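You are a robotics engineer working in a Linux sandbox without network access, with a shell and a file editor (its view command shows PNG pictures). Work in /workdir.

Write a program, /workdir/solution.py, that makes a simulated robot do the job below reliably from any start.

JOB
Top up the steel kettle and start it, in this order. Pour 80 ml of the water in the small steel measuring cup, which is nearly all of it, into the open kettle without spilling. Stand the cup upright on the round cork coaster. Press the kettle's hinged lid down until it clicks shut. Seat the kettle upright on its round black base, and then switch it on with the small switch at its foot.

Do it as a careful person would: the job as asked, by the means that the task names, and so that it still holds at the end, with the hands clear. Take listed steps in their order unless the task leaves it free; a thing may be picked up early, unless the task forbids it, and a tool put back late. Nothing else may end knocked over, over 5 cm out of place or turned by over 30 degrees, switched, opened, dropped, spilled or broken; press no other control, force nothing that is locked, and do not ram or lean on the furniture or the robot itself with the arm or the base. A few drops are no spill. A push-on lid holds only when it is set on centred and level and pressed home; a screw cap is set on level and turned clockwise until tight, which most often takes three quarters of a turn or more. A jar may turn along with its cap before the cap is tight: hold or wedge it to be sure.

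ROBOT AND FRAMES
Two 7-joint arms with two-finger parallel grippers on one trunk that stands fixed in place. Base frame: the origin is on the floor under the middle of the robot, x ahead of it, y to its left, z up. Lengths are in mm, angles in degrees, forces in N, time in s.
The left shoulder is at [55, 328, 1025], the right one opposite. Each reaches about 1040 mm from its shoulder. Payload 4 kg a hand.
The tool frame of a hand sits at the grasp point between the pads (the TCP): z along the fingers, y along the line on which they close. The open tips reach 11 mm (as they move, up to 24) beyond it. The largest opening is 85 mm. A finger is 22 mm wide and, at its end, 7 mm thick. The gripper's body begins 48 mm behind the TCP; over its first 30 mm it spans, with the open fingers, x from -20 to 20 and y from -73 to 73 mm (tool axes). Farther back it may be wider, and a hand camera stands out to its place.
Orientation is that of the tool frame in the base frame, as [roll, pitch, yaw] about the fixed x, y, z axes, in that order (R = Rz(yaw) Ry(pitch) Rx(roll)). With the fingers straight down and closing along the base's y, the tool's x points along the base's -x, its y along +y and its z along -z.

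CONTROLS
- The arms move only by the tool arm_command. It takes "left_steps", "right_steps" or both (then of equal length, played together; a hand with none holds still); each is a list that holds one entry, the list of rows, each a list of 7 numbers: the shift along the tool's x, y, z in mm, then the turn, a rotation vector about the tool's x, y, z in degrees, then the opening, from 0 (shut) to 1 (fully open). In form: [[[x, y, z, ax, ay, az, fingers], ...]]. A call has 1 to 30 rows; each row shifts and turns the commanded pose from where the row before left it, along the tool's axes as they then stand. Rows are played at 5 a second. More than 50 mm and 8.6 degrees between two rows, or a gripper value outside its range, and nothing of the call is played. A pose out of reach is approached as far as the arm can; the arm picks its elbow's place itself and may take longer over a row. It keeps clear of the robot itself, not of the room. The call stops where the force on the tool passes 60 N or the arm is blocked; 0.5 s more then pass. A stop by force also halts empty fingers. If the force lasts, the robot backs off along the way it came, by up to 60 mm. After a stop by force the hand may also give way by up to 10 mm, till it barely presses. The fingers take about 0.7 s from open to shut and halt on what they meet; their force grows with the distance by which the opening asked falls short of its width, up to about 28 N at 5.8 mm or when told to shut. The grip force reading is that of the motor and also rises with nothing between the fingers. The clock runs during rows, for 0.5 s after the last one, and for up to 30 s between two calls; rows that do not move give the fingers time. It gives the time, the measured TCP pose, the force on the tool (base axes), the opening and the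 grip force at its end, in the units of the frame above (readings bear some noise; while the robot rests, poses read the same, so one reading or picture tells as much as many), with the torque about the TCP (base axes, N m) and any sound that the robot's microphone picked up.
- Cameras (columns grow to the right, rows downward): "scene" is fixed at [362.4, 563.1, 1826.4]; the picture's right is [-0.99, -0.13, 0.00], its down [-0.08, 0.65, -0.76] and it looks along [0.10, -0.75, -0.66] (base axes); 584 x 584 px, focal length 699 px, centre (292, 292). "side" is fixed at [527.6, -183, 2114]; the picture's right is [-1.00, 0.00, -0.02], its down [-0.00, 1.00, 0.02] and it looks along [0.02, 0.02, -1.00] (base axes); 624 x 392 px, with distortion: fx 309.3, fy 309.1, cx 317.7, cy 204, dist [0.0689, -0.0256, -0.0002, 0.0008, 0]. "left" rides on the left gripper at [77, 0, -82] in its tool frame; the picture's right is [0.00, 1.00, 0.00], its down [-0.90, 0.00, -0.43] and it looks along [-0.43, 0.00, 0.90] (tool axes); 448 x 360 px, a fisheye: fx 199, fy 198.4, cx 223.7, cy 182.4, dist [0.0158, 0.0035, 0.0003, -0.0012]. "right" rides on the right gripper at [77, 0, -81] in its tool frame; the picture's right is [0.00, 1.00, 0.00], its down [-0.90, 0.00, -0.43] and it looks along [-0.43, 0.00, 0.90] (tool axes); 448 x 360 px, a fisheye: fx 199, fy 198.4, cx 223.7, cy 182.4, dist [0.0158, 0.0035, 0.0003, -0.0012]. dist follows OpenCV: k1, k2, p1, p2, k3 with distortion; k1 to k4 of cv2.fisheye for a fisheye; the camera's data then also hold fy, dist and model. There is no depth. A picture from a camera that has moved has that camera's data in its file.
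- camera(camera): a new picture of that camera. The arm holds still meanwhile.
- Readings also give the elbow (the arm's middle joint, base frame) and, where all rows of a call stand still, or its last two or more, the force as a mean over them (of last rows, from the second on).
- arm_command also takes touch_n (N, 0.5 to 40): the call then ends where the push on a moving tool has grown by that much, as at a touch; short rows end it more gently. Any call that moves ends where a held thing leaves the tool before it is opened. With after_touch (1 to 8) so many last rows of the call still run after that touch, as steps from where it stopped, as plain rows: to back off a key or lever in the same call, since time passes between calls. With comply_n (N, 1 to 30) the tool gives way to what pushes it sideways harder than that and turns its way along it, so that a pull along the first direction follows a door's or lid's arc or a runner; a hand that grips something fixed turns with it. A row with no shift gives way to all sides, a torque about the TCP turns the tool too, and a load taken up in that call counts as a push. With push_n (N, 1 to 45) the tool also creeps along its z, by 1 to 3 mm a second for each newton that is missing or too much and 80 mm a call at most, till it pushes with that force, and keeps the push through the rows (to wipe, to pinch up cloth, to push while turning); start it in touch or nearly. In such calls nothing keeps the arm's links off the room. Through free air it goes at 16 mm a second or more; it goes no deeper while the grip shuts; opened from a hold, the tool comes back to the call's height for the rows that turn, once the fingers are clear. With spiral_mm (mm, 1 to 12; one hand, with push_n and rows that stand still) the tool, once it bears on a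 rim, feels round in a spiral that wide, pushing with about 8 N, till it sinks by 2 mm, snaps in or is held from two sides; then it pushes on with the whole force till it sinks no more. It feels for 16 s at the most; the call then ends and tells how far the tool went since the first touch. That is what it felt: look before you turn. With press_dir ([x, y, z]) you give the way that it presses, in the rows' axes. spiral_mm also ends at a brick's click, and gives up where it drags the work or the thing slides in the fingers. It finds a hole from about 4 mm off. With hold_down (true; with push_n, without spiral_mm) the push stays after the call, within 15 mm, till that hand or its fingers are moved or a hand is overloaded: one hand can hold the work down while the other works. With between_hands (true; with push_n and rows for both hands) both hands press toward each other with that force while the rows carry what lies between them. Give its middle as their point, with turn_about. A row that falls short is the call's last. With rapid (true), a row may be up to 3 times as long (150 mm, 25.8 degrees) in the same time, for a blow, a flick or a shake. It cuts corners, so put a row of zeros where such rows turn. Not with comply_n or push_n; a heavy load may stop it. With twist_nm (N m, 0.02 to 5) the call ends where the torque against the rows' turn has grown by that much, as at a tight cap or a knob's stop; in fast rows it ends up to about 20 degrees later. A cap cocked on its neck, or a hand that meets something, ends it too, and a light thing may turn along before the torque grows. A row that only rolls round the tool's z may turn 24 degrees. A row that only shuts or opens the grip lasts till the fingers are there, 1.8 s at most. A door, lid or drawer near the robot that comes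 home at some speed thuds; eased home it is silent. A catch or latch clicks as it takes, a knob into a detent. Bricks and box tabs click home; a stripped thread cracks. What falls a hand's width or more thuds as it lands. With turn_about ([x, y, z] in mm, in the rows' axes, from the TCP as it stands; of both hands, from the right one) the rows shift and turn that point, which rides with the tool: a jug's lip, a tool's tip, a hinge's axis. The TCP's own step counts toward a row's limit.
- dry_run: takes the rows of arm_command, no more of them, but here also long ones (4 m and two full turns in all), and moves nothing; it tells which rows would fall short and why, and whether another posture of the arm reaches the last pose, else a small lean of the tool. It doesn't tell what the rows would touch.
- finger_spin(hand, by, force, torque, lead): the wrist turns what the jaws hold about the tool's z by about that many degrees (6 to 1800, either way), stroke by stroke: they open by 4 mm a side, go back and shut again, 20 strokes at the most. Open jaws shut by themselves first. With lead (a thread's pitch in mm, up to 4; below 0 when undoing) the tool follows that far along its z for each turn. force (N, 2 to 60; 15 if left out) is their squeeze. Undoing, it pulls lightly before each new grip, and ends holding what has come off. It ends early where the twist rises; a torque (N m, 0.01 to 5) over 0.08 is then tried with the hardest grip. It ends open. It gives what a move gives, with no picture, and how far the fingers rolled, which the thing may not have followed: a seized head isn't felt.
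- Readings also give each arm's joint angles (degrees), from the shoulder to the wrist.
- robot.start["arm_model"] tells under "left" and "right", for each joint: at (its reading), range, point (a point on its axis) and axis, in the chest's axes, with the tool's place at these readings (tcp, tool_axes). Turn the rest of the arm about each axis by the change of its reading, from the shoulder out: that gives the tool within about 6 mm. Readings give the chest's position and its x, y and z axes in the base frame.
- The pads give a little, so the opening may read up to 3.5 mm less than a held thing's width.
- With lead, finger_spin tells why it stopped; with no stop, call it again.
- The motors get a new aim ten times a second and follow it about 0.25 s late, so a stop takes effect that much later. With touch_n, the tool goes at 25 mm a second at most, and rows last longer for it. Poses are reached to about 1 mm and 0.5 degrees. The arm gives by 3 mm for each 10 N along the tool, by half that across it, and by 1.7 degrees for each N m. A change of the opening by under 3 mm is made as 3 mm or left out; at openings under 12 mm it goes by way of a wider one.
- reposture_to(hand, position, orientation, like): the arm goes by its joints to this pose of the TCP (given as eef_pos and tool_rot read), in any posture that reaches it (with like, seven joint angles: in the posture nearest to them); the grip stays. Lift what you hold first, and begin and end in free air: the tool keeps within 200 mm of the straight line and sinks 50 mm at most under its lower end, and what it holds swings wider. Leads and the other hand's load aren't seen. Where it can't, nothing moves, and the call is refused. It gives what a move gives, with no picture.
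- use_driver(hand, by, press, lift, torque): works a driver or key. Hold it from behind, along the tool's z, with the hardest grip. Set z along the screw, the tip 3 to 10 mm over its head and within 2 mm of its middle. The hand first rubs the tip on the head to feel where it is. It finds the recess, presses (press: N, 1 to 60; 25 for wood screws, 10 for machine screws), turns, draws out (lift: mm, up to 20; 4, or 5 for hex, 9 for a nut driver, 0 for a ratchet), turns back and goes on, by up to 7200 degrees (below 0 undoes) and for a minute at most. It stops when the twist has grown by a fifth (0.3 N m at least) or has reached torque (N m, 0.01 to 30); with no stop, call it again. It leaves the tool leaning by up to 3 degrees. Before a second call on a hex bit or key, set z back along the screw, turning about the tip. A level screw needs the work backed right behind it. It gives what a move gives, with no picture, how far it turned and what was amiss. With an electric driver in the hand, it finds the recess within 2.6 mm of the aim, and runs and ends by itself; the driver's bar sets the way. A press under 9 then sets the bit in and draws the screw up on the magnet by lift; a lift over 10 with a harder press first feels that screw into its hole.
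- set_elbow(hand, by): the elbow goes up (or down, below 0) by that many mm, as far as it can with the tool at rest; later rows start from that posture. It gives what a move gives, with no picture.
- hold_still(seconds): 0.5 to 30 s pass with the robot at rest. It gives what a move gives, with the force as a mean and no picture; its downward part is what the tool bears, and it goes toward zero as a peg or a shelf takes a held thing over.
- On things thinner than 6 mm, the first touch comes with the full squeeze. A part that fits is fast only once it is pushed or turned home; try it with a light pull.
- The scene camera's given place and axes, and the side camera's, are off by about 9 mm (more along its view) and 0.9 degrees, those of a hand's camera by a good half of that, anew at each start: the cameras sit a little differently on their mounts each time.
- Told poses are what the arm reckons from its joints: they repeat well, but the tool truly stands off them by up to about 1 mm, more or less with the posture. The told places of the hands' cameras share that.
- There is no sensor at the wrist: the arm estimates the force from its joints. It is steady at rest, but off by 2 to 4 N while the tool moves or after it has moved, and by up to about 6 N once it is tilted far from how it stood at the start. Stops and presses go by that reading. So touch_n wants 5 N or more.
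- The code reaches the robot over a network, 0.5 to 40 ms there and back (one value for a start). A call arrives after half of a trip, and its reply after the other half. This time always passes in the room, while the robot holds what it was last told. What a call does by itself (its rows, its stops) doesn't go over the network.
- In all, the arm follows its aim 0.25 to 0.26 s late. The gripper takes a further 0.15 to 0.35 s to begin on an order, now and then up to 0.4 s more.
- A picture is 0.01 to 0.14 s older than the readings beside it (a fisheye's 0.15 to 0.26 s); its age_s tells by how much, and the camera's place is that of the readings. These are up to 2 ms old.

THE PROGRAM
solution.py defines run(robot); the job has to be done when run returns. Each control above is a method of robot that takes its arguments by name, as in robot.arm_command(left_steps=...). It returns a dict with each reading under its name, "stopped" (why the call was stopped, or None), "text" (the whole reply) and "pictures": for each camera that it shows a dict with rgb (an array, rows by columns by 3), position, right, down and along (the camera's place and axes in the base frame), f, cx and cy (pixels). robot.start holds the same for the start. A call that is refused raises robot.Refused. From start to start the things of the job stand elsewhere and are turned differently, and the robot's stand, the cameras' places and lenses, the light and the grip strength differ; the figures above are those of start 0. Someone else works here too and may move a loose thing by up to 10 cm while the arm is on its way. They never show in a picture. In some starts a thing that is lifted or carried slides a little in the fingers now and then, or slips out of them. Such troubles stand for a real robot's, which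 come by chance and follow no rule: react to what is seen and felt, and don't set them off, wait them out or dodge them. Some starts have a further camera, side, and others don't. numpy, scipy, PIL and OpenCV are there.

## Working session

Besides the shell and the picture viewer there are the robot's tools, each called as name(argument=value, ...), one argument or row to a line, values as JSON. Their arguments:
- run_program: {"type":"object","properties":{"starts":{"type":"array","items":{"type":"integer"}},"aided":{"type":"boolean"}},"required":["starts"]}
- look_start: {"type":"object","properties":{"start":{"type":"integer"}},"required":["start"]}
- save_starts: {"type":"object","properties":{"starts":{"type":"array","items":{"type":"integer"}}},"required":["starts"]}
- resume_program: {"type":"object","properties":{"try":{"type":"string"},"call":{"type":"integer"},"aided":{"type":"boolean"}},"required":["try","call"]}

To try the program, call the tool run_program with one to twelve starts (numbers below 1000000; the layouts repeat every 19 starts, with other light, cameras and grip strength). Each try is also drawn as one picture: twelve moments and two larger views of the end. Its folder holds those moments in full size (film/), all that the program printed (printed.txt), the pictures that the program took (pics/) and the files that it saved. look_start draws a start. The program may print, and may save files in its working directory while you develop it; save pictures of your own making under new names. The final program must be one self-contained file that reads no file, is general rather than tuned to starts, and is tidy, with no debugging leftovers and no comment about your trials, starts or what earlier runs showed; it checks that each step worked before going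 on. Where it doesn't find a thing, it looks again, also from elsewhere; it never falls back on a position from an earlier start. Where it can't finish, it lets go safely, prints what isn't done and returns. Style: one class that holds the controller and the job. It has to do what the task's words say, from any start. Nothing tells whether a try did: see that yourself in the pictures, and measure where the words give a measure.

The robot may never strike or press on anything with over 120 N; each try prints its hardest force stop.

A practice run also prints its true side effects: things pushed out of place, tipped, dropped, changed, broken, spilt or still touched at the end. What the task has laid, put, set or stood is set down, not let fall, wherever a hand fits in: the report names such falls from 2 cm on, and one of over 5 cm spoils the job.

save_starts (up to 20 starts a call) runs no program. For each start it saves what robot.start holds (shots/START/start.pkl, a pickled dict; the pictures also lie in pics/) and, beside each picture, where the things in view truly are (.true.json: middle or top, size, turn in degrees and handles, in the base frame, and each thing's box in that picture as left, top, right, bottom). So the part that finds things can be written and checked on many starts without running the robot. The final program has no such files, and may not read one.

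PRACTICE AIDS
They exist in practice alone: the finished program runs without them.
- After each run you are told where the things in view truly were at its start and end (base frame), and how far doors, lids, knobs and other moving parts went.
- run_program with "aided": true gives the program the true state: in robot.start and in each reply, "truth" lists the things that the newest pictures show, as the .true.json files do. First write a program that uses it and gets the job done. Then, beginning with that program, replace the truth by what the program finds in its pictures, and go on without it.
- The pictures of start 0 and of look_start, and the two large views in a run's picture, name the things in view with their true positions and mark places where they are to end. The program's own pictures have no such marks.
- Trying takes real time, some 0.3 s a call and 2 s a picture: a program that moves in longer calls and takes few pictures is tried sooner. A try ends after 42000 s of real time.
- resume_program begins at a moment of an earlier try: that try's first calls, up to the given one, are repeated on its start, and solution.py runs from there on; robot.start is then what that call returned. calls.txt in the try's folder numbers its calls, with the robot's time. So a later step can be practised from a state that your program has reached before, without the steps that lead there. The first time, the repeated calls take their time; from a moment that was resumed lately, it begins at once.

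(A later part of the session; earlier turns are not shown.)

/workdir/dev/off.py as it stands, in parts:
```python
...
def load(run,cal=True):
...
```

run_program(
  starts=[57,60,64,65,66,67],
  aided=true,
)

```text
start 57: the program ran to its end; ended at 1681 s after 661 calls; force stops 0; side effects: spilled 6 ml or g; something was spilt; picture: runs/037_start57/film.png
truly, at the start (base frame, mm): measuring cup middle [484.0, -205.0, 940.0], turned -1.0 degrees; kettle middle [515.0, -399.0, 1012.0], turned -133.0 degrees; cork coaster middle [504.0, -3.0, 916.0], turned 170.0 degrees; kettle lid middle [500.0, -415.0, 1170.0], turned to 81.9 degrees (shut 0.0, open 82.0); kettle base top [841.0, -416.0, 931.0], turned 180.0 degrees; kettle switch middle [428.0, -351.0, 936.0], turned to -0.0 degrees (shut 0.0, open 14.0); knotted salt sachet middle [525.0, 435.0, 955.0], turned 180.0 degrees; blender base dial middle [717.0, -232.0, 984.0], turned to 0.0 degrees (shut 0.0, open 140.0); crumpled freezer bag middle [620.0, 590.0, 931.0], turned 180.0 degrees; broccoli floret middle [732.0, 137.0, 1052.0], turned -104.0 degrees; coffee maker brew button middle [460.0, -750.0, 1186.0], slid to -0.0 (shut 0.0, open 3.0); small cutting board middle [610.0, 635.0, 916.0], turned -180.0 degrees; broccoli floret middle [733.0, 101.0, 1013.0], turned -31.0 degrees
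truly, at the end (base frame, mm): measuring cup middle [494.0, 38.0, 945.0], turned 101.0 degrees; kettle middle [815.0, -435.0, 1028.0], turned -140.0 degrees; cork coaster middle [504.0, -3.0, 917.0], turned 170.0 degrees; kettle lid middle [837.0, -417.0, 1129.0], turned to -0.0 degrees (shut 0.0, open 82.0); kettle base top [841.0, -416.0, 931.0], turned -180.0 degrees; kettle switch middle [734.0, -377.0, 952.0], turned to 0.0 degrees (shut 0.0, open 14.0); knotted salt sachet middle [525.0, 435.0, 955.0], turned 180.0 degrees
truly, parts that move: kettle lid turns from 0 (shut) to 82 (open) degrees: 81.9 at the start, -0 to 81.9 on the way, -0 at the end; kettle switch turns from 0 (shut) to 14 (open) degrees: -0 at the start, -0 to -0 on the way, 0 at the end; blender base dial turns from 0 (shut) to 140 (open) degrees: 0 at the start, 0 to 0 on the way, 0 at the end; coffee maker brew button slides from 0 (shut) to 3 (open) mm: -0 at the start, -0 to -0 on the way, -0 at the end; breakfast top drawer slides from 0 (shut) to 400 (open) mm: 0 at the start, 0 to 0 on the way, 0 at the end; coffee maker lid turns from 0 (shut) to 100 (open) degrees: -0 at the start, -0 to -0 on the way, -0 at the end; toaster lever slides from 0 (shut) to 74 (open) mm: -0 at the start, -0 to -0 on the way, -0 at the end; toaster browning dial turns from 0 (shut) to 250 (open) degrees: 100 at the start, 100 to 100 on the way, 100 at the end
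Could not seat the kettle on its base yet: the kettle does not sink onto its base
STOP let_go stopped in row 4 (right hand): the arm was blocked; the commanded pose is now the measured one
MOVED kettle [728.0, -480.0, 1043.0] -150.0 -> [548.0, -264.0, 1012.0] 68.0 t 346.2 step 5
plan take_kettle/turn_kettle 0.12 None {}
Could not seat the kettle on its base yet: no clear way was found
plan take_kettle/turn_kettle 0.17 None {}
Could not seat the kettle on its base yet: no clear way was found
plan take_kettle/turn_kettle 0.07 None {}
Could not seat the kettle on its base yet: no clear way was found
plan take_kettle/turn_kettle 0.07 None {}
Could not seat the kettle on its base yet: no clear way was found
plan take_kettle/turn_kettle 0.30 None {}
Could not seat the kettle on its base yet: no clear way was found
plan take_kettle/turn_kettle 0.07 None {}
Could not seat the kettle on its base yet: no clear way was found
right hand out of reach, approached as far as the arm can: row 2 (row 2: joint 7 at its end (1 is at the shoulder); short by 17.0 mm and 0.0 degrees) seat_kettle/release
Could not seat the kettle on its base yet: the arm fell short of its goal
right hand out of reach, approached as far as the arm can: row 1 (row 1: joint 7 at its end (1 is at the shoulder); short by 14.0 mm and 0.0 degrees) let_go
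Could not seat the kettle on its base yet: the base is not in sight
plan seat_kettle/take_kettle 8.41 None {'left appliances': -28, 'right appliances': 14}
Could not seat the kettle on its base yet: no clear way was found
Could not seat the kettle on its base yet: the base is not in sight
Could not seat the kettle on its base yet: the base is not in sight
Not done: seat the kettle on its base; switch the kettle on; take the hand clear
t 1681 fill 91.11 pics 216

start 60: the program ran to its end; ended at 341 s after 159 calls; force stops 0; side effects: none; picture: runs/037_start60/film.png
truly, at the start (base frame, mm): measuring cup middle [410.0, -101.0, 940.0], turned 48.0 degrees; kettle middle [450.0, -321.0, 1012.0], turned -168.0 degrees; cork coaster middle [406.0, 248.0, 916.0], turned -30.0 degrees; kettle lid middle [428.0, -326.0, 1170.0], turned to 81.9 degrees (shut 0.0, open 82.0); kettle base top [741.0, -366.0, 931.0], turned 180.0 degrees; kettle switch middle [406.0, -232.0, 936.0], turned to 0.0 degrees (shut 0.0, open 14.0); knotted salt sachet middle [425.0, 485.0, 955.0], turned 180.0 degrees; broccoli floret middle [632.0, 187.0, 1052.0], turned -104.0 degrees; blender base dial middle [617.0, -182.0, 984.0], turned to 0.0 degrees (shut 0.0, open 140.0); broccoli floret middle [652.0, 208.0, 1008.0], turned -107.0 degrees; broccoli floret middle [633.0, 151.0, 1013.0], turned -31.0 degrees; broccoli floret middle [691.0, 216.0, 1027.0], turned 177.0 degrees; broccoli floret middle [675.0, 164.0, 1038.0], turned 90.0 degrees; broccoli floret middle [662.0, 116.0, 1032.0], turned -129.0 degrees; broccoli floret middle [707.0, 232.0, 981.0], turned 49.0 degrees; broccoli floret middle [650.0, 107.0, 988.0], turned 165.0 degrees
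truly, at the end (base frame, mm): measuring cup middle [387.0, 282.0, 945.0], turned 124.0 degrees; kettle middle [713.0, -383.0, 1028.0], turned -148.0 degrees; cork coaster middle [411.0, 243.0, 917.0], turned -31.0 degrees; kettle lid middle [737.0, -368.0, 1129.0], turned to -0.0 degrees (shut 0.0, open 82.0); kettle base top [741.0, -366.0, 931.0], turned 180.0 degrees; kettle switch middle [643.0, -314.0, 943.0], turned to 14.0 degrees (shut 0.0, open 14.0); coffee maker brew button middle [360.0, -700.0, 1186.0], slid to -0.0 (shut 0.0, open 3.0); knotted salt sachet middle [425.0, 485.0, 955.0], turned 180.0 degrees; broccoli floret middle [632.0, 187.0, 1052.0], turned -104.0 degrees; broccoli floret middle [652.0, 208.0, 1008.0], turned -107.0 degrees; blender base dial middle [617.0, -182.0, 984.0], turned to 0.0 degrees (shut 0.0, open 140.0); broccoli floret middle [633.0, 151.0, 1013.0], turned -31.0 degrees
truly, parts that move: kettle lid turns from 0 (shut) to 82 (open) degrees: 81.9 at the start, -0 to 81.9 on the way, -0 at the end; kettle switch turns from 0 (shut) to 14 (open) degrees: 0 at the start, 0 to 14 on the way, 14 at the end; blender base dial turns from 0 (shut) to 140 (open) degrees: 0 at the start, 0 to 0 on the way, 0 at the end; coffee maker brew button slides from 0 (shut) to 3 (open) mm: -0 at the start, -0 to -0 on the way, -0 at the end; breakfast top drawer slides from 0 (shut) to 400 (open) mm: 0 at the start, 0 to 0 on the way, 0 at the end; toaster lever slides from 0 (shut) to 74 (open) mm: -0 at the start, -0 to -0 on the way, -0 at the end; toaster browning dial turns from 0 (shut) to 250 (open) degrees: 100 at the start, 100 to 100 on the way, 100 at the end; toaster cancel button slides from 0 (shut) to 2 (open) mm: -0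 at the start, -0 to -0 on the way, -0 at the end
heard: click, click switch_on/press
MOVED kettle [710.0, -376.0, 1031.0] -139.0 -> [713.0, -383.0, 1028.0] -148.0 t 335.9 step 6
t 341 fill 89.26 pics 50

start 64: the program did not end by itself; ended at 1090 s after 378 calls; force stops 0; side effects: measuring cup tipped; spilled 54 ml or g; measuring cup was dropped, not set down; something was spilt; picture: runs/037_start64/film.png
truly, at the start (base frame, mm): measuring cup middle [393.0, -46.0, 940.0], turned 40.0 degrees; kettle middle [448.0, -309.0, 1012.0], turned -157.0 degrees; cork coaster middle [419.0, 108.0, 916.0], turned 177.0 degrees; kettle lid middle [428.0, -318.0, 1170.0], turned to 81.9 degrees (shut 0.0, open 82.0); kettle base top [778.0, -385.0, 931.0], turned -122.0 degrees; kettle switch middle [388.0, -230.0, 936.0], turned to 0.0 degrees (shut 0.0, open 14.0); knotted salt sachet middle [425.0, 485.0, 955.0], turned 180.0 degrees; broccoli floret middle [632.0, 187.0, 1052.0], turned -104.0 degrees; blender base dial middle [617.0, -182.0, 984.0], turned to 0.0 degrees (shut 0.0, open 140.0); broccoli floret middle [652.0, 208.0, 1008.0], turned -107.0 degrees; broccoli floret middle [633.0, 151.0, 1013.0], turned -31.0 degrees; broccoli floret middle [691.0, 216.0, 1027.0], turned 177.0 degrees; broccoli floret middle [675.0, 164.0, 1038.0], turned 90.0 degrees; broccoli floret middle [662.0, 116.0, 1032.0], turned -129.0 degrees; broccoli floret middle [707.0, 232.0, 981.0], turned 49.0 degrees; broccoli floret middle [650.0, 107.0, 988.0], turned 165.0 degrees
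truly, at the end (base frame, mm): measuring cup middle [666.0, -266.0, 941.0], turned 22.0 degrees; kettle middle [455.0, -343.0, 1012.0], turned -178.0 degrees; cork coaster middle [419.0, 108.0, 916.0], turned 177.0 degrees; kettle lid middle [433.0, -344.0, 1170.0], turned to 81.8 degrees (shut 0.0, open 82.0); kettle base top [778.0, -385.0, 931.0], turned -122.0 degrees; kettle switch middle [428.0, -247.0, 936.0], turned to 0.0 degrees (shut 0.0, open 14.0); coffee maker brew button middle [360.0, -700.0, 1186.0], slid to -0.0 (shut 0.0, open 3.0); knotted salt sachet middle [425.0, 485.0, 955.0], turned 180.0 degrees; broccoli floret middle [632.0, 187.0, 1052.0], turned -104.0 degrees; broccoli floret middle [652.0, 208.0, 1008.0], turned -107.0 degrees; blender base dial middle [617.0, -182.0, 984.0], turned to 0.0 degrees (shut 0.0, open 140.0); broccoli floret middle [633.0, 151.0, 1013.0], turned -31.0 degrees
truly, parts that move: kettle lid turns from 0 (shut) to 82 (open) degrees: 81.9 at the start, 81.8 to 81.9 on the way, 81.8 at the end; kettle switch turns from 0 (shut) to 14 (open) degrees: 0 at the start, 0 to 0 on the way, 0 at the end; blender base dial turns from 0 (shut) to 140 (open) degrees: 0 at the start, 0 to 0 on the way, 0 at the end; coffee maker brew button slides from 0 (shut) to 3 (open) mm: -0 at the start, -0 to -0 on the way, -0 at the end; mug cupboard left door turns from 0 (shut) to 100 (open) degrees: 0 at the start, 0 to 0 on the way, 0 at the end; breakfast top drawer slides from 0 (shut) to 400 (open) mm: 0 at the start, 0 to 0 on the way, 0 at the end; coffee maker lid turns from 0 (shut) to 100 (open) degrees: -0 at the start, -0 to -0 on the way, -0 at the end
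Could not pour 80 ml into the kettle yet: the cup has slipped
heard: thud let_go/release
Could not pour 80 ml into the kettle yet: the cup is not in sight
Could not pour 80 ml into the kettle yet: the cup is not in sight
Could not pour 80 ml into the kettle yet: the cup is not in sight

start 65: the program ran to its end; ended at 326 s after 154 calls; force stops 0; side effects: none; picture: runs/037_start65/film.png
truly, at the start (base frame, mm): measuring cup middle [579.0, -211.0, 940.0], turned 106.0 degrees; kettle middle [489.0, -400.0, 1012.0], turned -180.0 degrees; cork coaster middle [450.0, 44.0, 916.0], turned -64.0 degrees; kettle lid middle [467.0, -401.0, 1170.0], turned to 81.9 degrees (shut 0.0, open 82.0); kettle base top [791.0, -416.0, 931.0], turned 180.0 degrees; kettle switch middle [465.0, -303.0, 936.0], turned to -0.0 degrees (shut 0.0, open 14.0); knotted salt sachet middle [475.0, 435.0, 955.0], turned 180.0 degrees; blender base dial middle [667.0, -232.0, 984.0], turned to 0.0 degrees (shut 0.0, open 140.0); broccoli floret middle [682.0, 137.0, 1052.0], turned -104.0 degrees; crumpled freezer bag middle [570.0, 590.0, 931.0], turned 180.0 degrees; broccoli floret middle [702.0, 158.0, 1008.0], turned -107.0 degrees; broccoli floret middle [683.0, 101.0, 1013.0], turned -31.0 degrees; small cutting board middle [560.0, 635.0, 916.0], turned -180.0 degrees; broccoli floret middle [741.0, 166.0, 1027.0], turned 177.0 degrees; broccoli floret middle [725.0, 114.0, 1038.0], turned 90.0 degrees; broccoli floret middle [757.0, 182.0, 981.0], turned 49.0 degrees
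truly, at the end (base frame, mm): measuring cup middle [439.0, 85.0, 945.0], turned 99.0 degrees; kettle middle [766.0, -433.0, 1028.0], turned -140.0 degrees; cork coaster middle [450.0, 43.0, 917.0], turned -64.0 degrees; kettle lid middle [787.0, -416.0, 1129.0], turned to -0.0 degrees (shut 0.0, open 82.0); kettle base top [791.0, -416.0, 931.0], turned 180.0 degrees; kettle switch middle [686.0, -376.0, 943.0], turned to 14.0 degrees (shut 0.0, open 14.0); knotted salt sachet middle [475.0, 435.0, 955.0], turned 180.0 degrees; coffee maker brew button middle [410.0, -750.0, 1186.0], slid to -0.0 (shut 0.0, open 3.0)
truly, parts that move: kettle lid turns from 0 (shut) to 82 (open) degrees: 81.9 at the start, -0 to 81.9 on the way, -0 at the end; kettle switch turns from 0 (shut) to 14 (open) degrees: -0 at the start, -0 to 14 on the way, 14 at the end; blender base dial turns from 0 (shut) to 140 (open) degrees: 0 at the start, 0 to 0 on the way, 0 at the end; coffee maker brew button slides from 0 (shut) to 3 (open) mm: -0 at the start, -0 to -0 on the way, -0 at the end; toaster lever slides from 0 (shut) to 74 (open) mm: -0 at the start, -0 to -0 on the way, -0 at the end; toaster browning dial turns from 0 (shut) to 250 (open) degrees: 100 at the start, 100 to 100 on the way, 100 at the end; toaster cancel button slides from 0 (shut) to 2 (open) mm: -0 at the start, -0 to -0 on the way, -0 at the end; coffee maker lid turns from 0 (shut) to 100 (open) degrees: -0 at the start, -0 to -0 on the way, -0 at the end
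t 326 fill 90.185 pics 48

start 66: the program ran to its end; ended at 385 s after 176 calls; force stops 1, the hardest at 64 N; side effects: none; picture: runs/037_start66/film.png
truly, at the start (base frame, mm): measuring cup middle [459.0, -58.0, 940.0], turned -106.0 degrees; kettle middle [471.0, -289.0, 1012.0], turned -166.0 degrees; cork coaster middle [470.0, 142.0, 916.0], turned 50.0 degrees; kettle lid middle [451.0, -294.0, 1170.0], turned to 81.9 degrees (shut 0.0, open 82.0); kettle base top [791.0, -366.0, 931.0], turned 180.0 degrees; kettle switch middle [425.0, -201.0, 936.0], turned to -0.0 degrees (shut 0.0, open 14.0); knotted salt sachet middle [475.0, 485.0, 955.0], turned 180.0 degrees; broccoli floret middle [682.0, 187.0, 1052.0], turned -104.0 degrees; blender base dial middle [667.0, -182.0, 984.0], turned to 0.0 degrees (shut 0.0, open 140.0); coffee maker brew button middle [410.0, -700.0, 1186.0], slid to -0.0 (shut 0.0, open 3.0); broccoli floret middle [702.0, 208.0, 1008.0], turned -107.0 degrees; broccoli floret middle [683.0, 151.0, 1013.0], turned -31.0 degrees; broccoli floret middle [741.0, 216.0, 1027.0], turned 177.0 degrees; broccoli floret middle [725.0, 164.0, 1038.0], turned 90.0 degrees; broccoli floret middle [712.0, 116.0, 1032.0], turned -129.0 degrees; crumpled freezer bag middle [570.0, 640.0, 931.0], turned 180.0 degrees
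truly, at the end (base frame, mm): measuring cup middle [432.0, 132.0, 945.0], turned 95.0 degrees; kettle middle [766.0, -388.0, 1028.0], turned -143.0 degrees; cork coaster middle [434.0, 89.0, 917.0], turned 50.0 degrees; kettle lid middle [789.0, -372.0, 1129.0], turned to -0.0 degrees (shut 0.0, open 82.0); kettle base top [791.0, -366.0, 931.0], turned 180.0 degrees; kettle switch middle [690.0, -327.0, 943.0], turned to 14.0 degrees (shut 0.0, open 14.0); coffee maker brew button middle [410.0, -700.0, 1186.0], slid to -0.0 (shut 0.0, open 3.0); knotted salt sachet middle [475.0, 485.0, 955.0], turned 180.0 degrees; broccoli floret middle [682.0, 187.0, 1052.0], turned -104.0 degrees
truly, parts that move: kettle lid turns from 0 (shut) to 82 (open) degrees: 81.9 at the start, -0 to 81.9 on the way, -0 at the end; kettle switch turns from 0 (shut) to 14 (open) degrees: -0 at the start, -0 to 14 on the way, 14 at the end; blender base dial turns from 0 (shut) to 140 (open) degrees: 0 at the start, 0 to 0 on the way, 0 at the end; coffee maker brew button slides from 0 (shut) to 3 (open) mm: -0 at the start, -0 to -0 on the way, -0 at the end; breakfast top drawer slides from 0 (shut) to 400 (open) mm: 0 at the start, 0 to 0 on the way, 0 at the end; mug cupboard left door turns from 0 (shut) to 100 (open) degrees: 0 at the start, 0 to 0 on the way, 0 at the end; toaster lever slides from 0 (shut) to 74 (open) mm: -0 at the start, -0 to -0 on the way, -0 at the end; toaster browning dial turns from 0 (shut) to 250 (open) degrees: 100 at the start, 100 to 100 on the way, 100 at the end
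right hand out of reach, approached as far as the arm can: row 3 (row 3: joint 5, 6 at its end (1 is at the shoulder); short by 23.0 mm and 0.0 degree take_cup/travel
right hand out of reach, approached as far as the arm can: row 1 (row 1: joint 5, 6 at its end (1 is at the shoulder); short by 23.0 mm and 0.0 degree take_cup/travel
STOP take_cup/travel stopped (right hand): the force on the tool passed its limit at 64 N (the readings are from after the stop); t
Could not pour 80 ml into the kettle yet: stopped (right hand): the force on the tool passed its limit at 64 N (the readings are from after the stop); the commanded pose is now the measured one
t 385 fill 90.185 pics 50

start 67: the program ran to its end; ended at 386 s after 176 calls; force stops 0; side effects: coffee maker lid was changed; picture: runs/037_start67/film.png
truly, at the start (base frame, mm): measuring cup middle [388.0, -155.0, 940.0], turned 109.0 degrees; kettle middle [439.0, -350.0, 1012.0], turned -180.0 degrees; cork coaster middle [443.0, 221.0, 916.0], turned -134.0 degrees; kettle lid middle [417.0, -351.0, 1170.0], turned to 81.9 degrees (shut 0.0, open 82.0); kettle base top [741.0, -366.0, 931.0], turned 180.0 degrees; kettle switch middle [415.0, -253.0, 936.0], turned to -0.0 degrees (shut 0.0, open 14.0); blender base dial middle [617.0, -182.0, 984.0], turned to 0.0 degrees (shut 0.0, open 140.0); knotted salt sachet middle [425.0, 485.0, 955.0], turned 180.0 degrees; blender base middle [715.0, -165.0, 996.0], turned -80.0 degrees; broccoli floret middle [632.0, 187.0, 1052.0], turned -104.0 degrees; broccoli floret middle [652.0, 208.0, 1008.0], turned -107.0 degrees; broccoli floret middle [633.0, 151.0, 1013.0], turned -31.0 degrees; broccoli floret middle [691.0, 216.0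, 1027.0], turned 177.0 degrees; broccoli floret middle [691.0, 44.0, 1037.0], turned 105.0 degrees; broccoli floret middle [675.0, 164.0, 1038.0], turned 90.0 degrees; kettle base middle [741.0, -366.0, 925.0], turned -150.0 degrees
truly, at the end (base frame, mm): measuring cup middle [418.0, 255.0, 945.0], turned 125.0 degrees; kettle middle [716.0, -383.0, 1028.0], turned -136.0 degrees; cork coaster middle [443.0, 221.0, 917.0], turned -134.0 degrees; kettle lid middle [736.0, -364.0, 1129.0], turned to -0.0 degrees (shut 0.0, open 82.0); kettle base top [741.0, -366.0, 931.0], turned 180.0 degrees; kettle switch middle [632.0, -331.0, 943.0], turned to 14.0 degrees (shut 0.0, open 14.0); coffee maker brew button middle [395.0, -693.0, 1186.0], slid to -0.0 (shut 0.0, open 3.0); knotted salt sachet middle [425.0, 485.0, 955.0], turned 180.0 degrees; broccoli floret middle [632.0, 187.0, 1052.0], turned -104.0 degrees; broccoli floret middle [652.0, 208.0, 1008.0], turned -107.0 degrees; blender base dial middle [617.0, -182.0, 984.0], turned to 0.0 degrees (shut 0.0, open 140.0)
truly, parts that move: kettle lid turns from 0 (shut) to 82 (open) degrees: 81.9 at the start, -0 to 81.9 on the way, -0 at the end; kettle switch turns from 0 (shut) to 14 (open) degrees: -0 at the start, -0 to 14 on the way, 14 at the end; blender base dial turns from 0 (shut) to 140 (open) degrees: 0 at the start, 0 to 0 on the way, 0 at the end; coffee maker brew button slides from 0 (shut) to 3 (open) mm: -0 at the start, -0 to -0 on the way, -0 at the end; breakfast top drawer slides from 0 (shut) to 400 (open) mm: 0 at the start, 0 to 0 on the way, 0 at the end; toaster lever slides from 0 (shut) to 74 (open) mm: -0 at the start, -0 to -0 on the way, -0 at the end; toaster browning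 dial turns from 0 (shut) to 250 (open) degrees: 100 at the start, 100 to 100 on the way, 100 at the end; toaster cancel button slides from 0 (shut) to 2 (open) mm: -0 at the start, -0 to -0 on the way, -0 at the end
right hand out of reach, approached as far as the arm can: row 7 (row 7: joint 6 at its end (1 is at the shoulder); short by 8.0 mm and 0.0 degrees) 
Could not seat the kettle on its base yet: the kettle has been moved
t 386 fill 90.185 pics 53
```

```bash
cd /workdir; head -75 runs/037_start57/log.txt | cut -c1-190
```

```text
  34.3 cal [ 2.3  0.1 -9.6  0.2  0.1  0.4]
  49.8 cal [-1.9  1.7  1.4  0.4 -0.  -0.2]
  49.8 search survey kettle #5 right 0.41 [-0.9  1.9  0.   0.6]
  49.8 search survey cup #5 right 0.32 [ 0.7 -1.6  0.  -0.3]
  49.8 search survey coaster #5 right 0.44 [-0.1 -0.8  0.   0. ]
  49.8 search survey base #5 right 0.31 [-0.4  0.8  0.   0. ]
  49.8 search survey blender #5 right 0.24 [ 2.9 -1.8  0.   0. ]
  49.8 plan turn_cup/locate 0.00 [ 11.   8. 356.] {}
  70.1 there turn_cup/locate cup #6 0.38 fit [ 1.3 -2.   0.  -0.3] used [ 0.7 -1.6  0.  -0.3]
  71.5 plan take_cup/turn_cup 0.10 [95.  0.  0. -2.  6.  0.] {}
  74.2 there turn_cup/confirm cup #7 0.26 fit [ 1.5 -2.   0.  -0.3] used [ 0.7 -1.6  0.  -0.3]
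  93.5 plan take_cup/locate 0.01 [-79.   2. 127.] {}
  98.6 there take_cup/locate cup #8 0.34 fit [-1.2 -1.1  0.   0.8] used [0.1 1.2 0.  0.8]
  98.6 search take_cup/watch kettle #9 left 0.16 [-18.6 123.    0.  -35.9]
  98.6 search take_cup/watch kettle #10 right 0.61 [-1.2  2.   0.   1. ]
 101.3 plan pour/take_cup 0.24 [ 60.  98.  87.   8. 109.] {'kettle': 25}
 112.4 there take_cup/confirm cup #11 0.22 fit [1.1 1.7 0.  0.8] used [0.2 1.2 0.  0.8]
 115.5 there take_cup/confirm cup #12 0.28 fit [-1.5  1.5  0.   0.8] used [0.1 1.2 0.  0.8]
 115.5 water 91.1
 120.0 grip take_cup/check_grip cup #13 0.34 seen [ 2.3 -0.5  2.9  0.1  1.4 -0.7] left [-0.2 -0.2 -0.1] tilt 0 w 18.1 40.2
 120.0 water 92.0
 120.0 plan pour 0.23 [104.  77.   8.  86.] {'kettle': 25}
 126.8 grip pour/check_grip cup #14 0.28 seen [ 1.8 -3.1  1.4  0.6  1.9 -2.1] left [-0.3  0.2 -0.8] tilt 0 w 18.1 39.4
 126.8 water 88.3
 126.8 search pour/watch kettle #15 left 0.36 [-1.  -3.9  0.  -1.1]
 126.8 search pour/watch kettle #16 right 0.60 [-1.4  2.   0.   1. ]
 133.4 grip pour/check_grip cup #17 0.31 seen [ 1.7 -0.8  1.  -1.   0.9 -1. ] left [-0.9  1.1 -0.7] tilt 20 w 18.1 39.8
 133.4 search pour/watch kettle #18 left 0.35 [-6.2 -0.8  0.   1.3]
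 133.4 search pour/watch kettle #19 right 0.61 [-0.3  1.7  0.   0.6]
 133.4 lid [0.29, 0.32]
 159.2 grip pour/check_grip cup #22 0.31 seen [ 2.8 -1.2  1.3  0.2 -2.8 -1.4] left [ 0.2  0.6 -3.3] tilt 5 w 18.1 39.6
 159.2 water 0.0
 159.2 search put_cup/watch coaster #23 left 0.06 [116.1  39.5   0.    0. ]
 159.2 search put_cup/watch coaster #24 right 0.47 [-0.6 -0.4  0.   0. ]
 159.2 plan put_cup 0.03 [101.] {}
 163.7 grip put_cup/check_grip cup #25 0.32 seen [ 2.   0.9  2.3  0.8 -2.2  0.2] left [-1.2  0.9 -3. ] tilt 3 w 18.1 39.7
 163.7 search put_cup/watch coaster #26 left 0.35 [-1.1 -1.2  0.   0. ]
 163.7 search put_cup/watch coaster #27 right 0.45 [-0.8 -0.1  0.   0. ]
 168.8 STOP put_cup stopped in row 5 (left hand): the force on the tool changed by as much as was asked; the commanded pose now li
 174.5 plan put_cup/locate 0.01 [-37.   4. 317.] {}
 184.0 there put_cup/locate cup #28 0.36 fit [ 1.1  0.5  0.  -0.1] used [ 0.9  1.5  0.  -0.1]
 184.0 search put_cup coaster #29 right 0.37 [-1.4  0.9  0.   0. ]
 188.8 plan shut_lid/locate 0.00 [-14.  30. 202.] {}
 190.7 search shut_lid/locate kettle #30 right 0.43 [-2.1  0.5  0.   0.9]
 193.2 plan shut_lid 0.27 [ 19.  39.   6. -15.] {'kettle lid': 21}
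 199.8 there shut_lid/confirm kettle #31 0.43 fit [-0.3  2.   0.   1.1] used [-1.9  0.7  0.   0.9]
 210.7 STOP shut_lid/press stopped in row 16 (right hand): the force on the tool changed by as much as was asked; the commanded pose now 
 210.7 heard: click shut_lid/press
 213.5 plan shut_lid/locate 0.00 [ -5.  26. 179.] {}
 218.5 search shut_lid/locate kettle #32 right 0.63 [-0.7  0.5  0.  -0.1]
 218.5 lid [0.06]
 219.7 plan take_kettle/locate 0.00 [-15.  19. 205.] {}
 223.0 search take_kettle/locate base #34 right 0.51 [ 841.3 -417.4  914.   100.5]
 223.0 search seat_kettle/take_kettle blender #35 right 0.37 [-1.4 -0.2  0.   0. ]
 223.0 plan take_kettle/locate 0.00 [ -7.  25. 177.] {}
 227.0 search take_kettle/locate kettle #36 right 0.63 [-1.   0.9  0.  -0.1]
 228.7 plan seat_kettle/take_kettle 0.48 [290.  -0. 215.   0.  49. 125.] {'left appliances': 15, 'right appliances': 23}
 231.2 plan take_kettle/turn_kettle 0.05 [-6.  4.] {}
 236.6 there turn_kettle/confirm kettle #37 0.30 fit [-0.7 -1.   0.   4.5] used [-1.   0.8  0.   1.3]
 251.7 plan take_kettle/locate 0.00 [ -8.  30. 240.] {}
 260.6 search take_kettle/locate kettle #38 right 0.58 [-0.7  0.7  0.   0.3]
 262.3 plan seat_kettle/take_kettle 0.45 [283.  -1. 216.   0.  92. 131.] {'left appliances': 15, 'right appliances': 25}
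 280.9 there take_kettle/confirm kettle #39 0.53 fit [ 1.2  0.8  0.  -1.8] used [-0.6  0.7  0.   0.1]
 283.9 there take_kettle/confirm kettle #40 0.42 fit [-1.   0.2  0.   0. ] used [-0.6  0.7  0.   0.1]
 289.6 grip seat_kettle/check_grip kettle #41 0.40 seen [-2.3  1.6  1.8  2.4  1.4 -1.4] left [ 1.  -0.   1.7] tilt 1 w 61.2 19.3
 291.9 grip seat_kettle/check_grip kettle #42 0.42 seen [-1.9  1.6  1.1  2.1  1.  -2. ] left [1.  1.  1.1] tilt 2 w 61.2 19.2
 296.1 grip seat_kettle/check_grip kettle #43 0.39 seen [  1.5  -2.9   0.    0.7   0.3 -11. ] left [ 1.7 -6.3  1.1] tilt 1 w 60.8 18.5
 299.4 grip seat_kettle/check_grip kettle #44 0.37 seen [ 1.9 -2.5  0.5  0.2  0.1 -0.6] left [ 0.4 -8.6  1. ] tilt 1 w 60.8 18.1
 309.1 STOP seat_kettle stopped in row 25 (right hand): the force on the tool changed by as much as was asked; the commanded pose now 
 309.1 grip seat_kettle/check_grip kettle #45 0.43 seen [-0.2  1.  -4.3  1.1  7.9 -4.7] left [  4.1 -13.2  -8.1] tilt 3 w 61.2 2.8
 317.8 STOP let_go stopped in row 4 (right hand): the arm was blocked; the commanded pose is now the measured one
 318.9 STOP let_go stopped in row 3 (right hand): the force on the tool changed by as much as was asked; the commanded pose now l
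 320.6 grip release/check_grip kettle #46 0.28 seen [-0.6 -2.9  1.9  7.8 -1.2 -2.1] left [ 17.9  33.2 -14.6] tilt 7 w 69.9 0.0
 326.6 STOP let_go/release stopped in row 2 (right hand): the force on the tool changed by as much as was asked; the commanded pose now l
 328.3 plan take_kettle/locate 0.01 [-10.  17. 196.] {}
```

View /workdir/runs/037_start57/film.png

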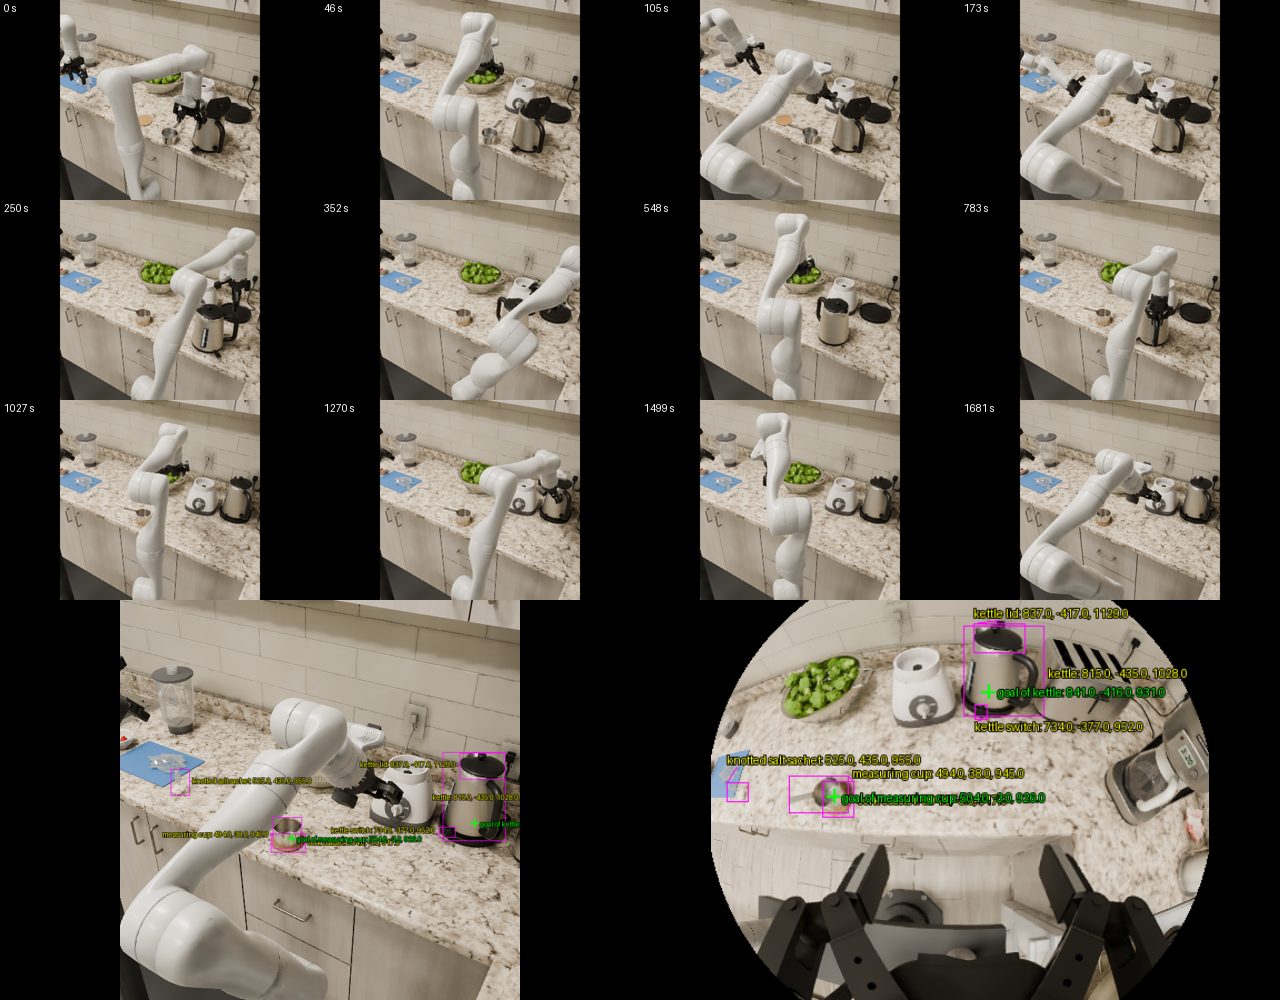

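```bash
cd /workdir; ls -la --time-style=full-iso runs/037_start64 runs/037_start6[05]/calls.txt runs/037_start6[67]/calls.txt runs/037_start57/calls.txt; tail -5 runs/037_start64/calls.txt | cut -c1-300; ls -la --time-style=full-iso runs/037_start64/pics | tail -8; cat runs/037_start64/printed.txt
```

```text
-rw-r--r-- 1 agent agent 15199 1970-01-01 00:00:00.000000000 +0000 runs/037_start57/calls.txt
-rw-r--r-- 1 agent agent  3461 1970-01-01 00:00:00.000000000 +0000 runs/037_start60/calls.txt
-rw-r--r-- 1 agent agent  3350 1970-01-01 00:00:00.000000000 +0000 runs/037_start65/calls.txt
-rw-r--r-- 1 agent agent  3881 1970-01-01 00:00:00.000000000 +0000 runs/037_start66/calls.txt
-rw-r--r-- 1 agent agent  3861 1970-01-01 00:00:00.000000000 +0000 runs/037_start67/calls.txt

runs/037_start64:
total 1404
drwxr-xr-x  4 agent agent    4096 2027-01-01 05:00:49.563740984 +0000 .
drwxr-xr-x 58 agent agent    4096 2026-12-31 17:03:51.902168723 +0000 ..
-rw-r--r--  1 agent agent    8587 1970-01-01 00:00:00.000000000 +0000 calls.txt
drwxr-xr-x  2 agent agent    4096 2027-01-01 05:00:49.435740979 +0000 film
-rw-r--r--  1 agent agent 1333611 1970-01-01 00:00:00.000000000 +0000 film.png
drwxr-xr-x  2 agent agent   12288 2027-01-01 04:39:57.908864410 +0000 pics
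-rw-r--r--  1 agent agent     287 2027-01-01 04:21:39.411655088 +0000 printed.txt
-rw-r--r--  1 agent agent   61403 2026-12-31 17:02:55.774698183 +0000 solution.py
374 1064.5 s camera
375 1066.9 s reposture_to
376 1069.2 s reposture_to
377 1069.2 s camera
378 1090.1 s reposture_to
-rw-r--r-- 1 agent agent    272 1970-01-01 00:00:00.000000000 +0000 414_left.json
-rw-r--r-- 1 agent agent 256712 1970-01-01 00:00:00.000000000 +0000 414_left.png
-rw-r--r-- 1 agent agent    277 1970-01-01 00:00:00.000000000 +0000 418_right.json
-rw-r--r-- 1 agent agent 221780 1970-01-01 00:00:00.000000000 +0000 418_right.png
-rw-r--r-- 1 agent agent    275 1970-01-01 00:00:00.000000000 +0000 420_right.json
-rw-r--r-- 1 agent agent 218251 1970-01-01 00:00:00.000000000 +0000 420_right.png
-rw-r--r-- 1 agent agent    276 1970-01-01 00:00:00.000000000 +0000 423_right.json
-rw-r--r-- 1 agent agent 219438 1970-01-01 00:00:00.000000000 +0000 423_right.png
Could not pour 80 ml into the kettle yet: the cup has slipped
heard: thud let_go/release
Could not pour 80 ml into the kettle yet: the cup is not in sight
Could not pour 80 ml into the kettle yet: the cup is not in sight
Could not pour 80 ml into the kettle yet: the cup is not in sight
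```

```bash
cd /workdir; sed -n 28,100p runs/037_start64/calls.txt | awk '{printf "%s:%s %s | ", $1,$2,$4}'; echo; ls runs/037_start64/pics | grep png | head -32 | tr '\n' ' '; python - <<'E'
import cv2,glob,numpy as np
fs=sorted(glob.glob('/workdir/runs/037_start64/pics/*.png'))
fs=[f for f in fs if int(f.split('/')[-1][:3])>0][8:24]
ims=[]
for f in fs:
    i=cv2.imread(f); cv2.putText(i,f.split('/')[-1],(3,14),0,0.5,(0,255,255),1); ims.append(cv2.resize(i,(400,321)))
cv2.imwrite('/workdir/dev/a.jpg',np.vstack([np.hstack(ims[k:k+4]) for k in range(0,16,4)]))
E
```

```text
28:85.5 reposture_to | 29:85.5 camera | 30:89.2 arm_command | 31:90.4 arm_command | 32:93.7 arm_command | 33:95.0 arm_command | 34:98.3 arm_command | 35:101.7 reposture_to | 36:104.9 reposture_to | 37:108.2 reposture_to | 38:109.0 arm_command | 39:112.4 reposture_to | 40:112.5 camera | 41:112.5 camera | 42:112.6 camera | 43:115.5 arm_command | 44:119.5 reposture_to | 45:122.2 reposture_to | 46:125.0 reposture_to | 47:125.0 camera | 48:128.1 arm_command | 49:128.2 camera | 50:130.1 arm_command | 51:131.2 arm_command | 52:133.2 hold_still | 53:133.2 camera | 54:138.2 arm_command | 55:140.3 hold_still | 56:140.3 camera | 57:140.4 camera | 58:140.5 camera | 59:144.3 arm_command | 60:147.0 arm_command | 61:147.1 camera | 62:148.4 arm_command | 63:151.8 arm_command | 64:153.1 arm_command | 65:157.2 reposture_to | 66:157.2 camera | 67:160.4 reposture_to | 68:161.8 reposture_to | 69:161.8 camera | 70:164.4 reposture_to | 71:167.0 reposture_to | 72:167.0 camera | 73:170.2 reposture_to | 74:173.4 reposture_to | 75:176.6 reposture_to | 76:176.6 camera | 77:178.9 reposture_to | 78:181.2 reposture_to | 79:182.6 reposture_to | 80:182.6 camera | 81:185.6 reposture_to | 82:185.6 camera | 83:188.9 reposture_to | 84:192.3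 reposture_to | 85:192.3 camera | 86:217.2 reposture_to | 87:219.8 reposture_to | 88:223.1 reposture_to | 89:223.1 camera | 90:226.3 reposture_to | 91:228.1 reposture_to | 92:228.1 camera | 93:231.2 reposture_to | 94:234.4 reposture_to | 95:234.4 camera | 96:237.3 reposture_to | 97:240.0 reposture_to | 98:242.8 reposture_to | 99:242.8 camera | 100:245.9 reposture_to | 
000_left.png 000_right.png 000_scene.png 008_left.png 012_left.png 016_left.png 019_right.png 023_right.png 027_right.png 034_right.png 038_right.png 052_left.png 053_left.png 054_right.png 061_left.png 063_left.png 068_left.png 072_left.png 073_left.png 074_right.png 078_left.png 084_left.png 087_left.png 091_left.png 096_left.png 100_right.png 102_right.png 106_right.png 111_left.png 114_left.png 118_left.png 122_left.png 
```

View /workdir/dev/a.jpg

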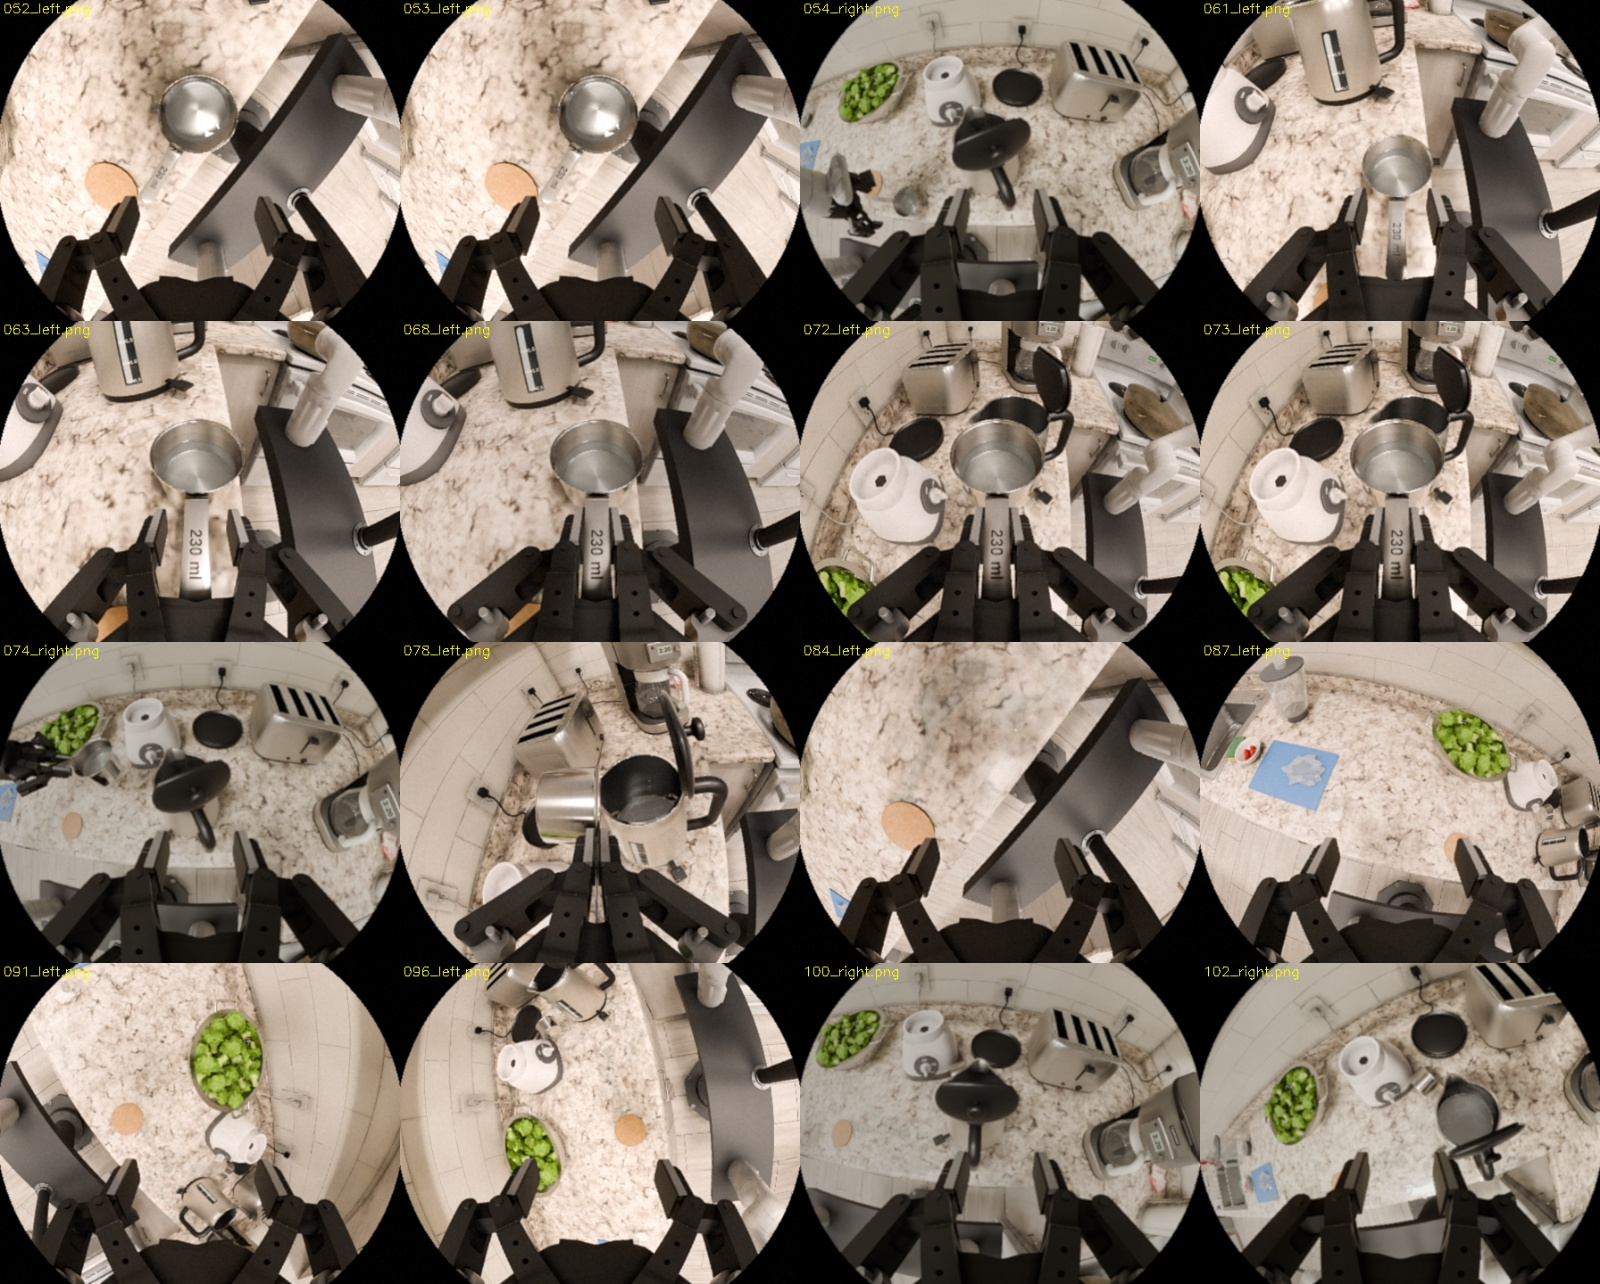

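```bash
cd /workdir; cat > solution.py <<'E'
import numpy as np
def run(robot):
    s=robot.start; print({k:s[k] for k in ('time_s','left_eef_pos','left_tool_rot','left_wrist_force','left_ft_torque','left_grip_width','left_finger_force','left_joint angles')}, s.get('stopped')); print(s['text'][:300])
    for c in ('left','right','scene'):
        r=robot.camera(camera=c)
    for t in r['truth']:
        if t['name'] in('kettle','measuring cup','kettle lid'): print(t['name'],t['centre'],t.get('yaw'),t.get('tilt'))
E
python - <<'E'
import json,numpy as np
for f in ('072_left','078_left'):
    print(json.load(open('/workdir/runs/037_start64/pics/%s.json'%f)))
E
ls runs/037_start64/film
```

```text
{'position': [473.9, -52.2, 1296.8], 'right': [-0.9914, -0.1307, -0.0019], 'down': [-0.1134, 0.8676, -0.4841], 'along': [0.065, -0.4797, -0.875], 'f': 199.0, 'cx': 223.7, 'cy': 182.4, 'fy': 198.4, 'dist': [0.0158, 0.0035, 0.0003, -0.0012], 'model': 'fisheye', 'age_s': 0.182}
{'position': [456.9, -202.0, 1296.8], 'right': [-0.9306, -0.1282, -0.3428], 'down': [0.0589, 0.8721, -0.4858], 'along': [0.3612, -0.4724, -0.804], 'f': 199.0, 'cx': 223.7, 'cy': 182.4, 'fy': 198.4, 'dist': [0.0158, 0.0035, 0.0003, -0.0012], 'model': 'fisheye', 'age_s': 0.183}
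00_0s.png
01_34s.png
02_85s.png
03_115s.png
04_147s.png
05_189s.png
06_287s.png
07_372s.png
08_470s.png
09_597s.png
10_837s.png
11_1090s.png
```

resume_program(
  try="037_start64",
  call=59,
  aided=true,
)

```text
start 64: the program ran to its end; ended at 144 s after 3 calls; force stops 0; side effects: measuring cup tipped; spilled 53 ml or g; measuring cup is still touched; something was spilt; picture: runs/038_start64/film.png
truly, at the start (base frame, mm): measuring cup middle [393.0, -46.0, 940.0], turned 40.0 degrees; kettle middle [448.0, -309.0, 1012.0], turned -157.0 degrees; cork coaster middle [419.0, 108.0, 916.0], turned 177.0 degrees; kettle lid middle [428.0, -318.0, 1170.0], turned to 81.9 degrees (shut 0.0, open 82.0); kettle base top [778.0, -385.0, 931.0], turned -122.0 degrees; kettle switch middle [388.0, -230.0, 936.0], turned to 0.0 degrees (shut 0.0, open 14.0); knotted salt sachet middle [425.0, 485.0, 955.0], turned 180.0 degrees; broccoli floret middle [632.0, 187.0, 1052.0], turned -104.0 degrees; blender base dial middle [617.0, -182.0, 984.0], turned to 0.0 degrees (shut 0.0, open 140.0); broccoli floret middle [652.0, 208.0, 1008.0], turned -107.0 degrees; broccoli floret middle [633.0, 151.0, 1013.0], turned -31.0 degrees; broccoli floret middle [691.0, 216.0, 1027.0], turned 177.0 degrees; broccoli floret middle [675.0, 164.0, 1038.0], turned 90.0 degrees; broccoli floret middle [662.0, 116.0, 1032.0], turned -129.0 degrees; broccoli floret middle [707.0, 232.0, 981.0], turned 49.0 degrees; broccoli floret middle [650.0, 107.0, 988.0], turned 165.0 degrees
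truly, at the end (base frame, mm): measuring cup middle [527.0, -235.0, 1164.0], turned 97.0 degrees; kettle middle [455.0, -343.0, 1012.0], turned -178.0 degrees; cork coaster middle [419.0, 108.0, 916.0], turned 177.0 degrees; kettle lid middle [433.0, -344.0, 1170.0], turned to 81.9 degrees (shut 0.0, open 82.0); kettle base top [778.0, -385.0, 931.0], turned -122.0 degrees; kettle switch middle [428.0, -247.0, 936.0], turned to 0.0 degrees (shut 0.0, open 14.0); blender base dial middle [617.0, -182.0, 984.0], turned to 0.0 degrees (shut 0.0, open 140.0); blender base middle [715.0, -165.0, 996.0], turned -80.0 degrees; broccoli floret middle [691.0, 44.0, 1037.0], turned 105.0 degrees; broccoli floret middle [661.0, 71.0, 1022.0], turned 12.0 degrees; coffee maker brew button middle [360.0, -700.0, 1186.0], slid to -0.0 (shut 0.0, open 3.0); broccoli floret middle [724.0, 46.0, 1005.0], turned -75.0 degrees; broccoli floret middle [680.0, 72.0, 981.0], turned -123.0 degrees; broccoli floret middle [662.0, 116.0, 1032.0], turned -129.0 degrees; broccoli floret middle [650.0, 107.0, 988.0], turned 165.0 degrees; broccoli floret middle [767.0, 52.0, 1011.0], turned -158.0 degrees
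truly, parts that move: kettle lid turns from 0 (shut) to 82 (open) degrees: 81.9 at the start, 81.9 to 81.9 on the way, 81.9 at the end; kettle switch turns from 0 (shut) to 14 (open) degrees: 0 at the start, 0 to 0 on the way, 0 at the end; blender base dial turns from 0 (shut) to 140 (open) degrees: 0 at the start, 0 to 0 on the way, 0 at the end; mug cupboard left door turns from 0 (shut) to 100 (open) degrees: 0 at the start, 0 to 0 on the way, 0 at the end; breakfast top drawer slides from 0 (shut) to 400 (open) mm: 0 at the start, 0 to 0 on the way, 0 at the end; coffee maker brew button slides from 0 (shut) to 3 (open) mm: -0 at the start, -0 to -0 on the way, -0 at the end
{'time_s': 144.3, 'left_eef_pos': [500.6, -219.1, 1185.9], 'left_tool_rot': [-180.0, -54.5, -82.6], 'left_wrist_force': [-1.0, 1.8, -3.7], 'left_ft_torque': [-0.35, -0.21, -0.06], 'left_grip_width': 2.3, 'left_finger_force': 21.0, 'left_joint angles': [22.5, 29.5, -24.3, 67.9, -31.8, 46.0, 57.5]} None
time_s: 144.3
left_eef_pos: [500.6, -219.1, 1185.9]
left_tool_rot: [-180.0, -54.5, -82.6]
left_wrist_force: [-1.0, 1.8, -3.7]
left_ft_torque: [-0.35, -0.21, -0.06]
left_grip_width: 2.3
left_finger_force: 21.0
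left_joint angles: [22.5, 29.5, -24.3, 67.9, -31.8, 46.0, 57.5]
left_elbow: [252.2, 257.0, 
measuring cup [527.0, -235.0, 1164.0] 97.0 90
kettle [455.0, -343.0, 1012.0] -178.0 0
kettle lid [433.0, -344.0, 1170.0] None None
```

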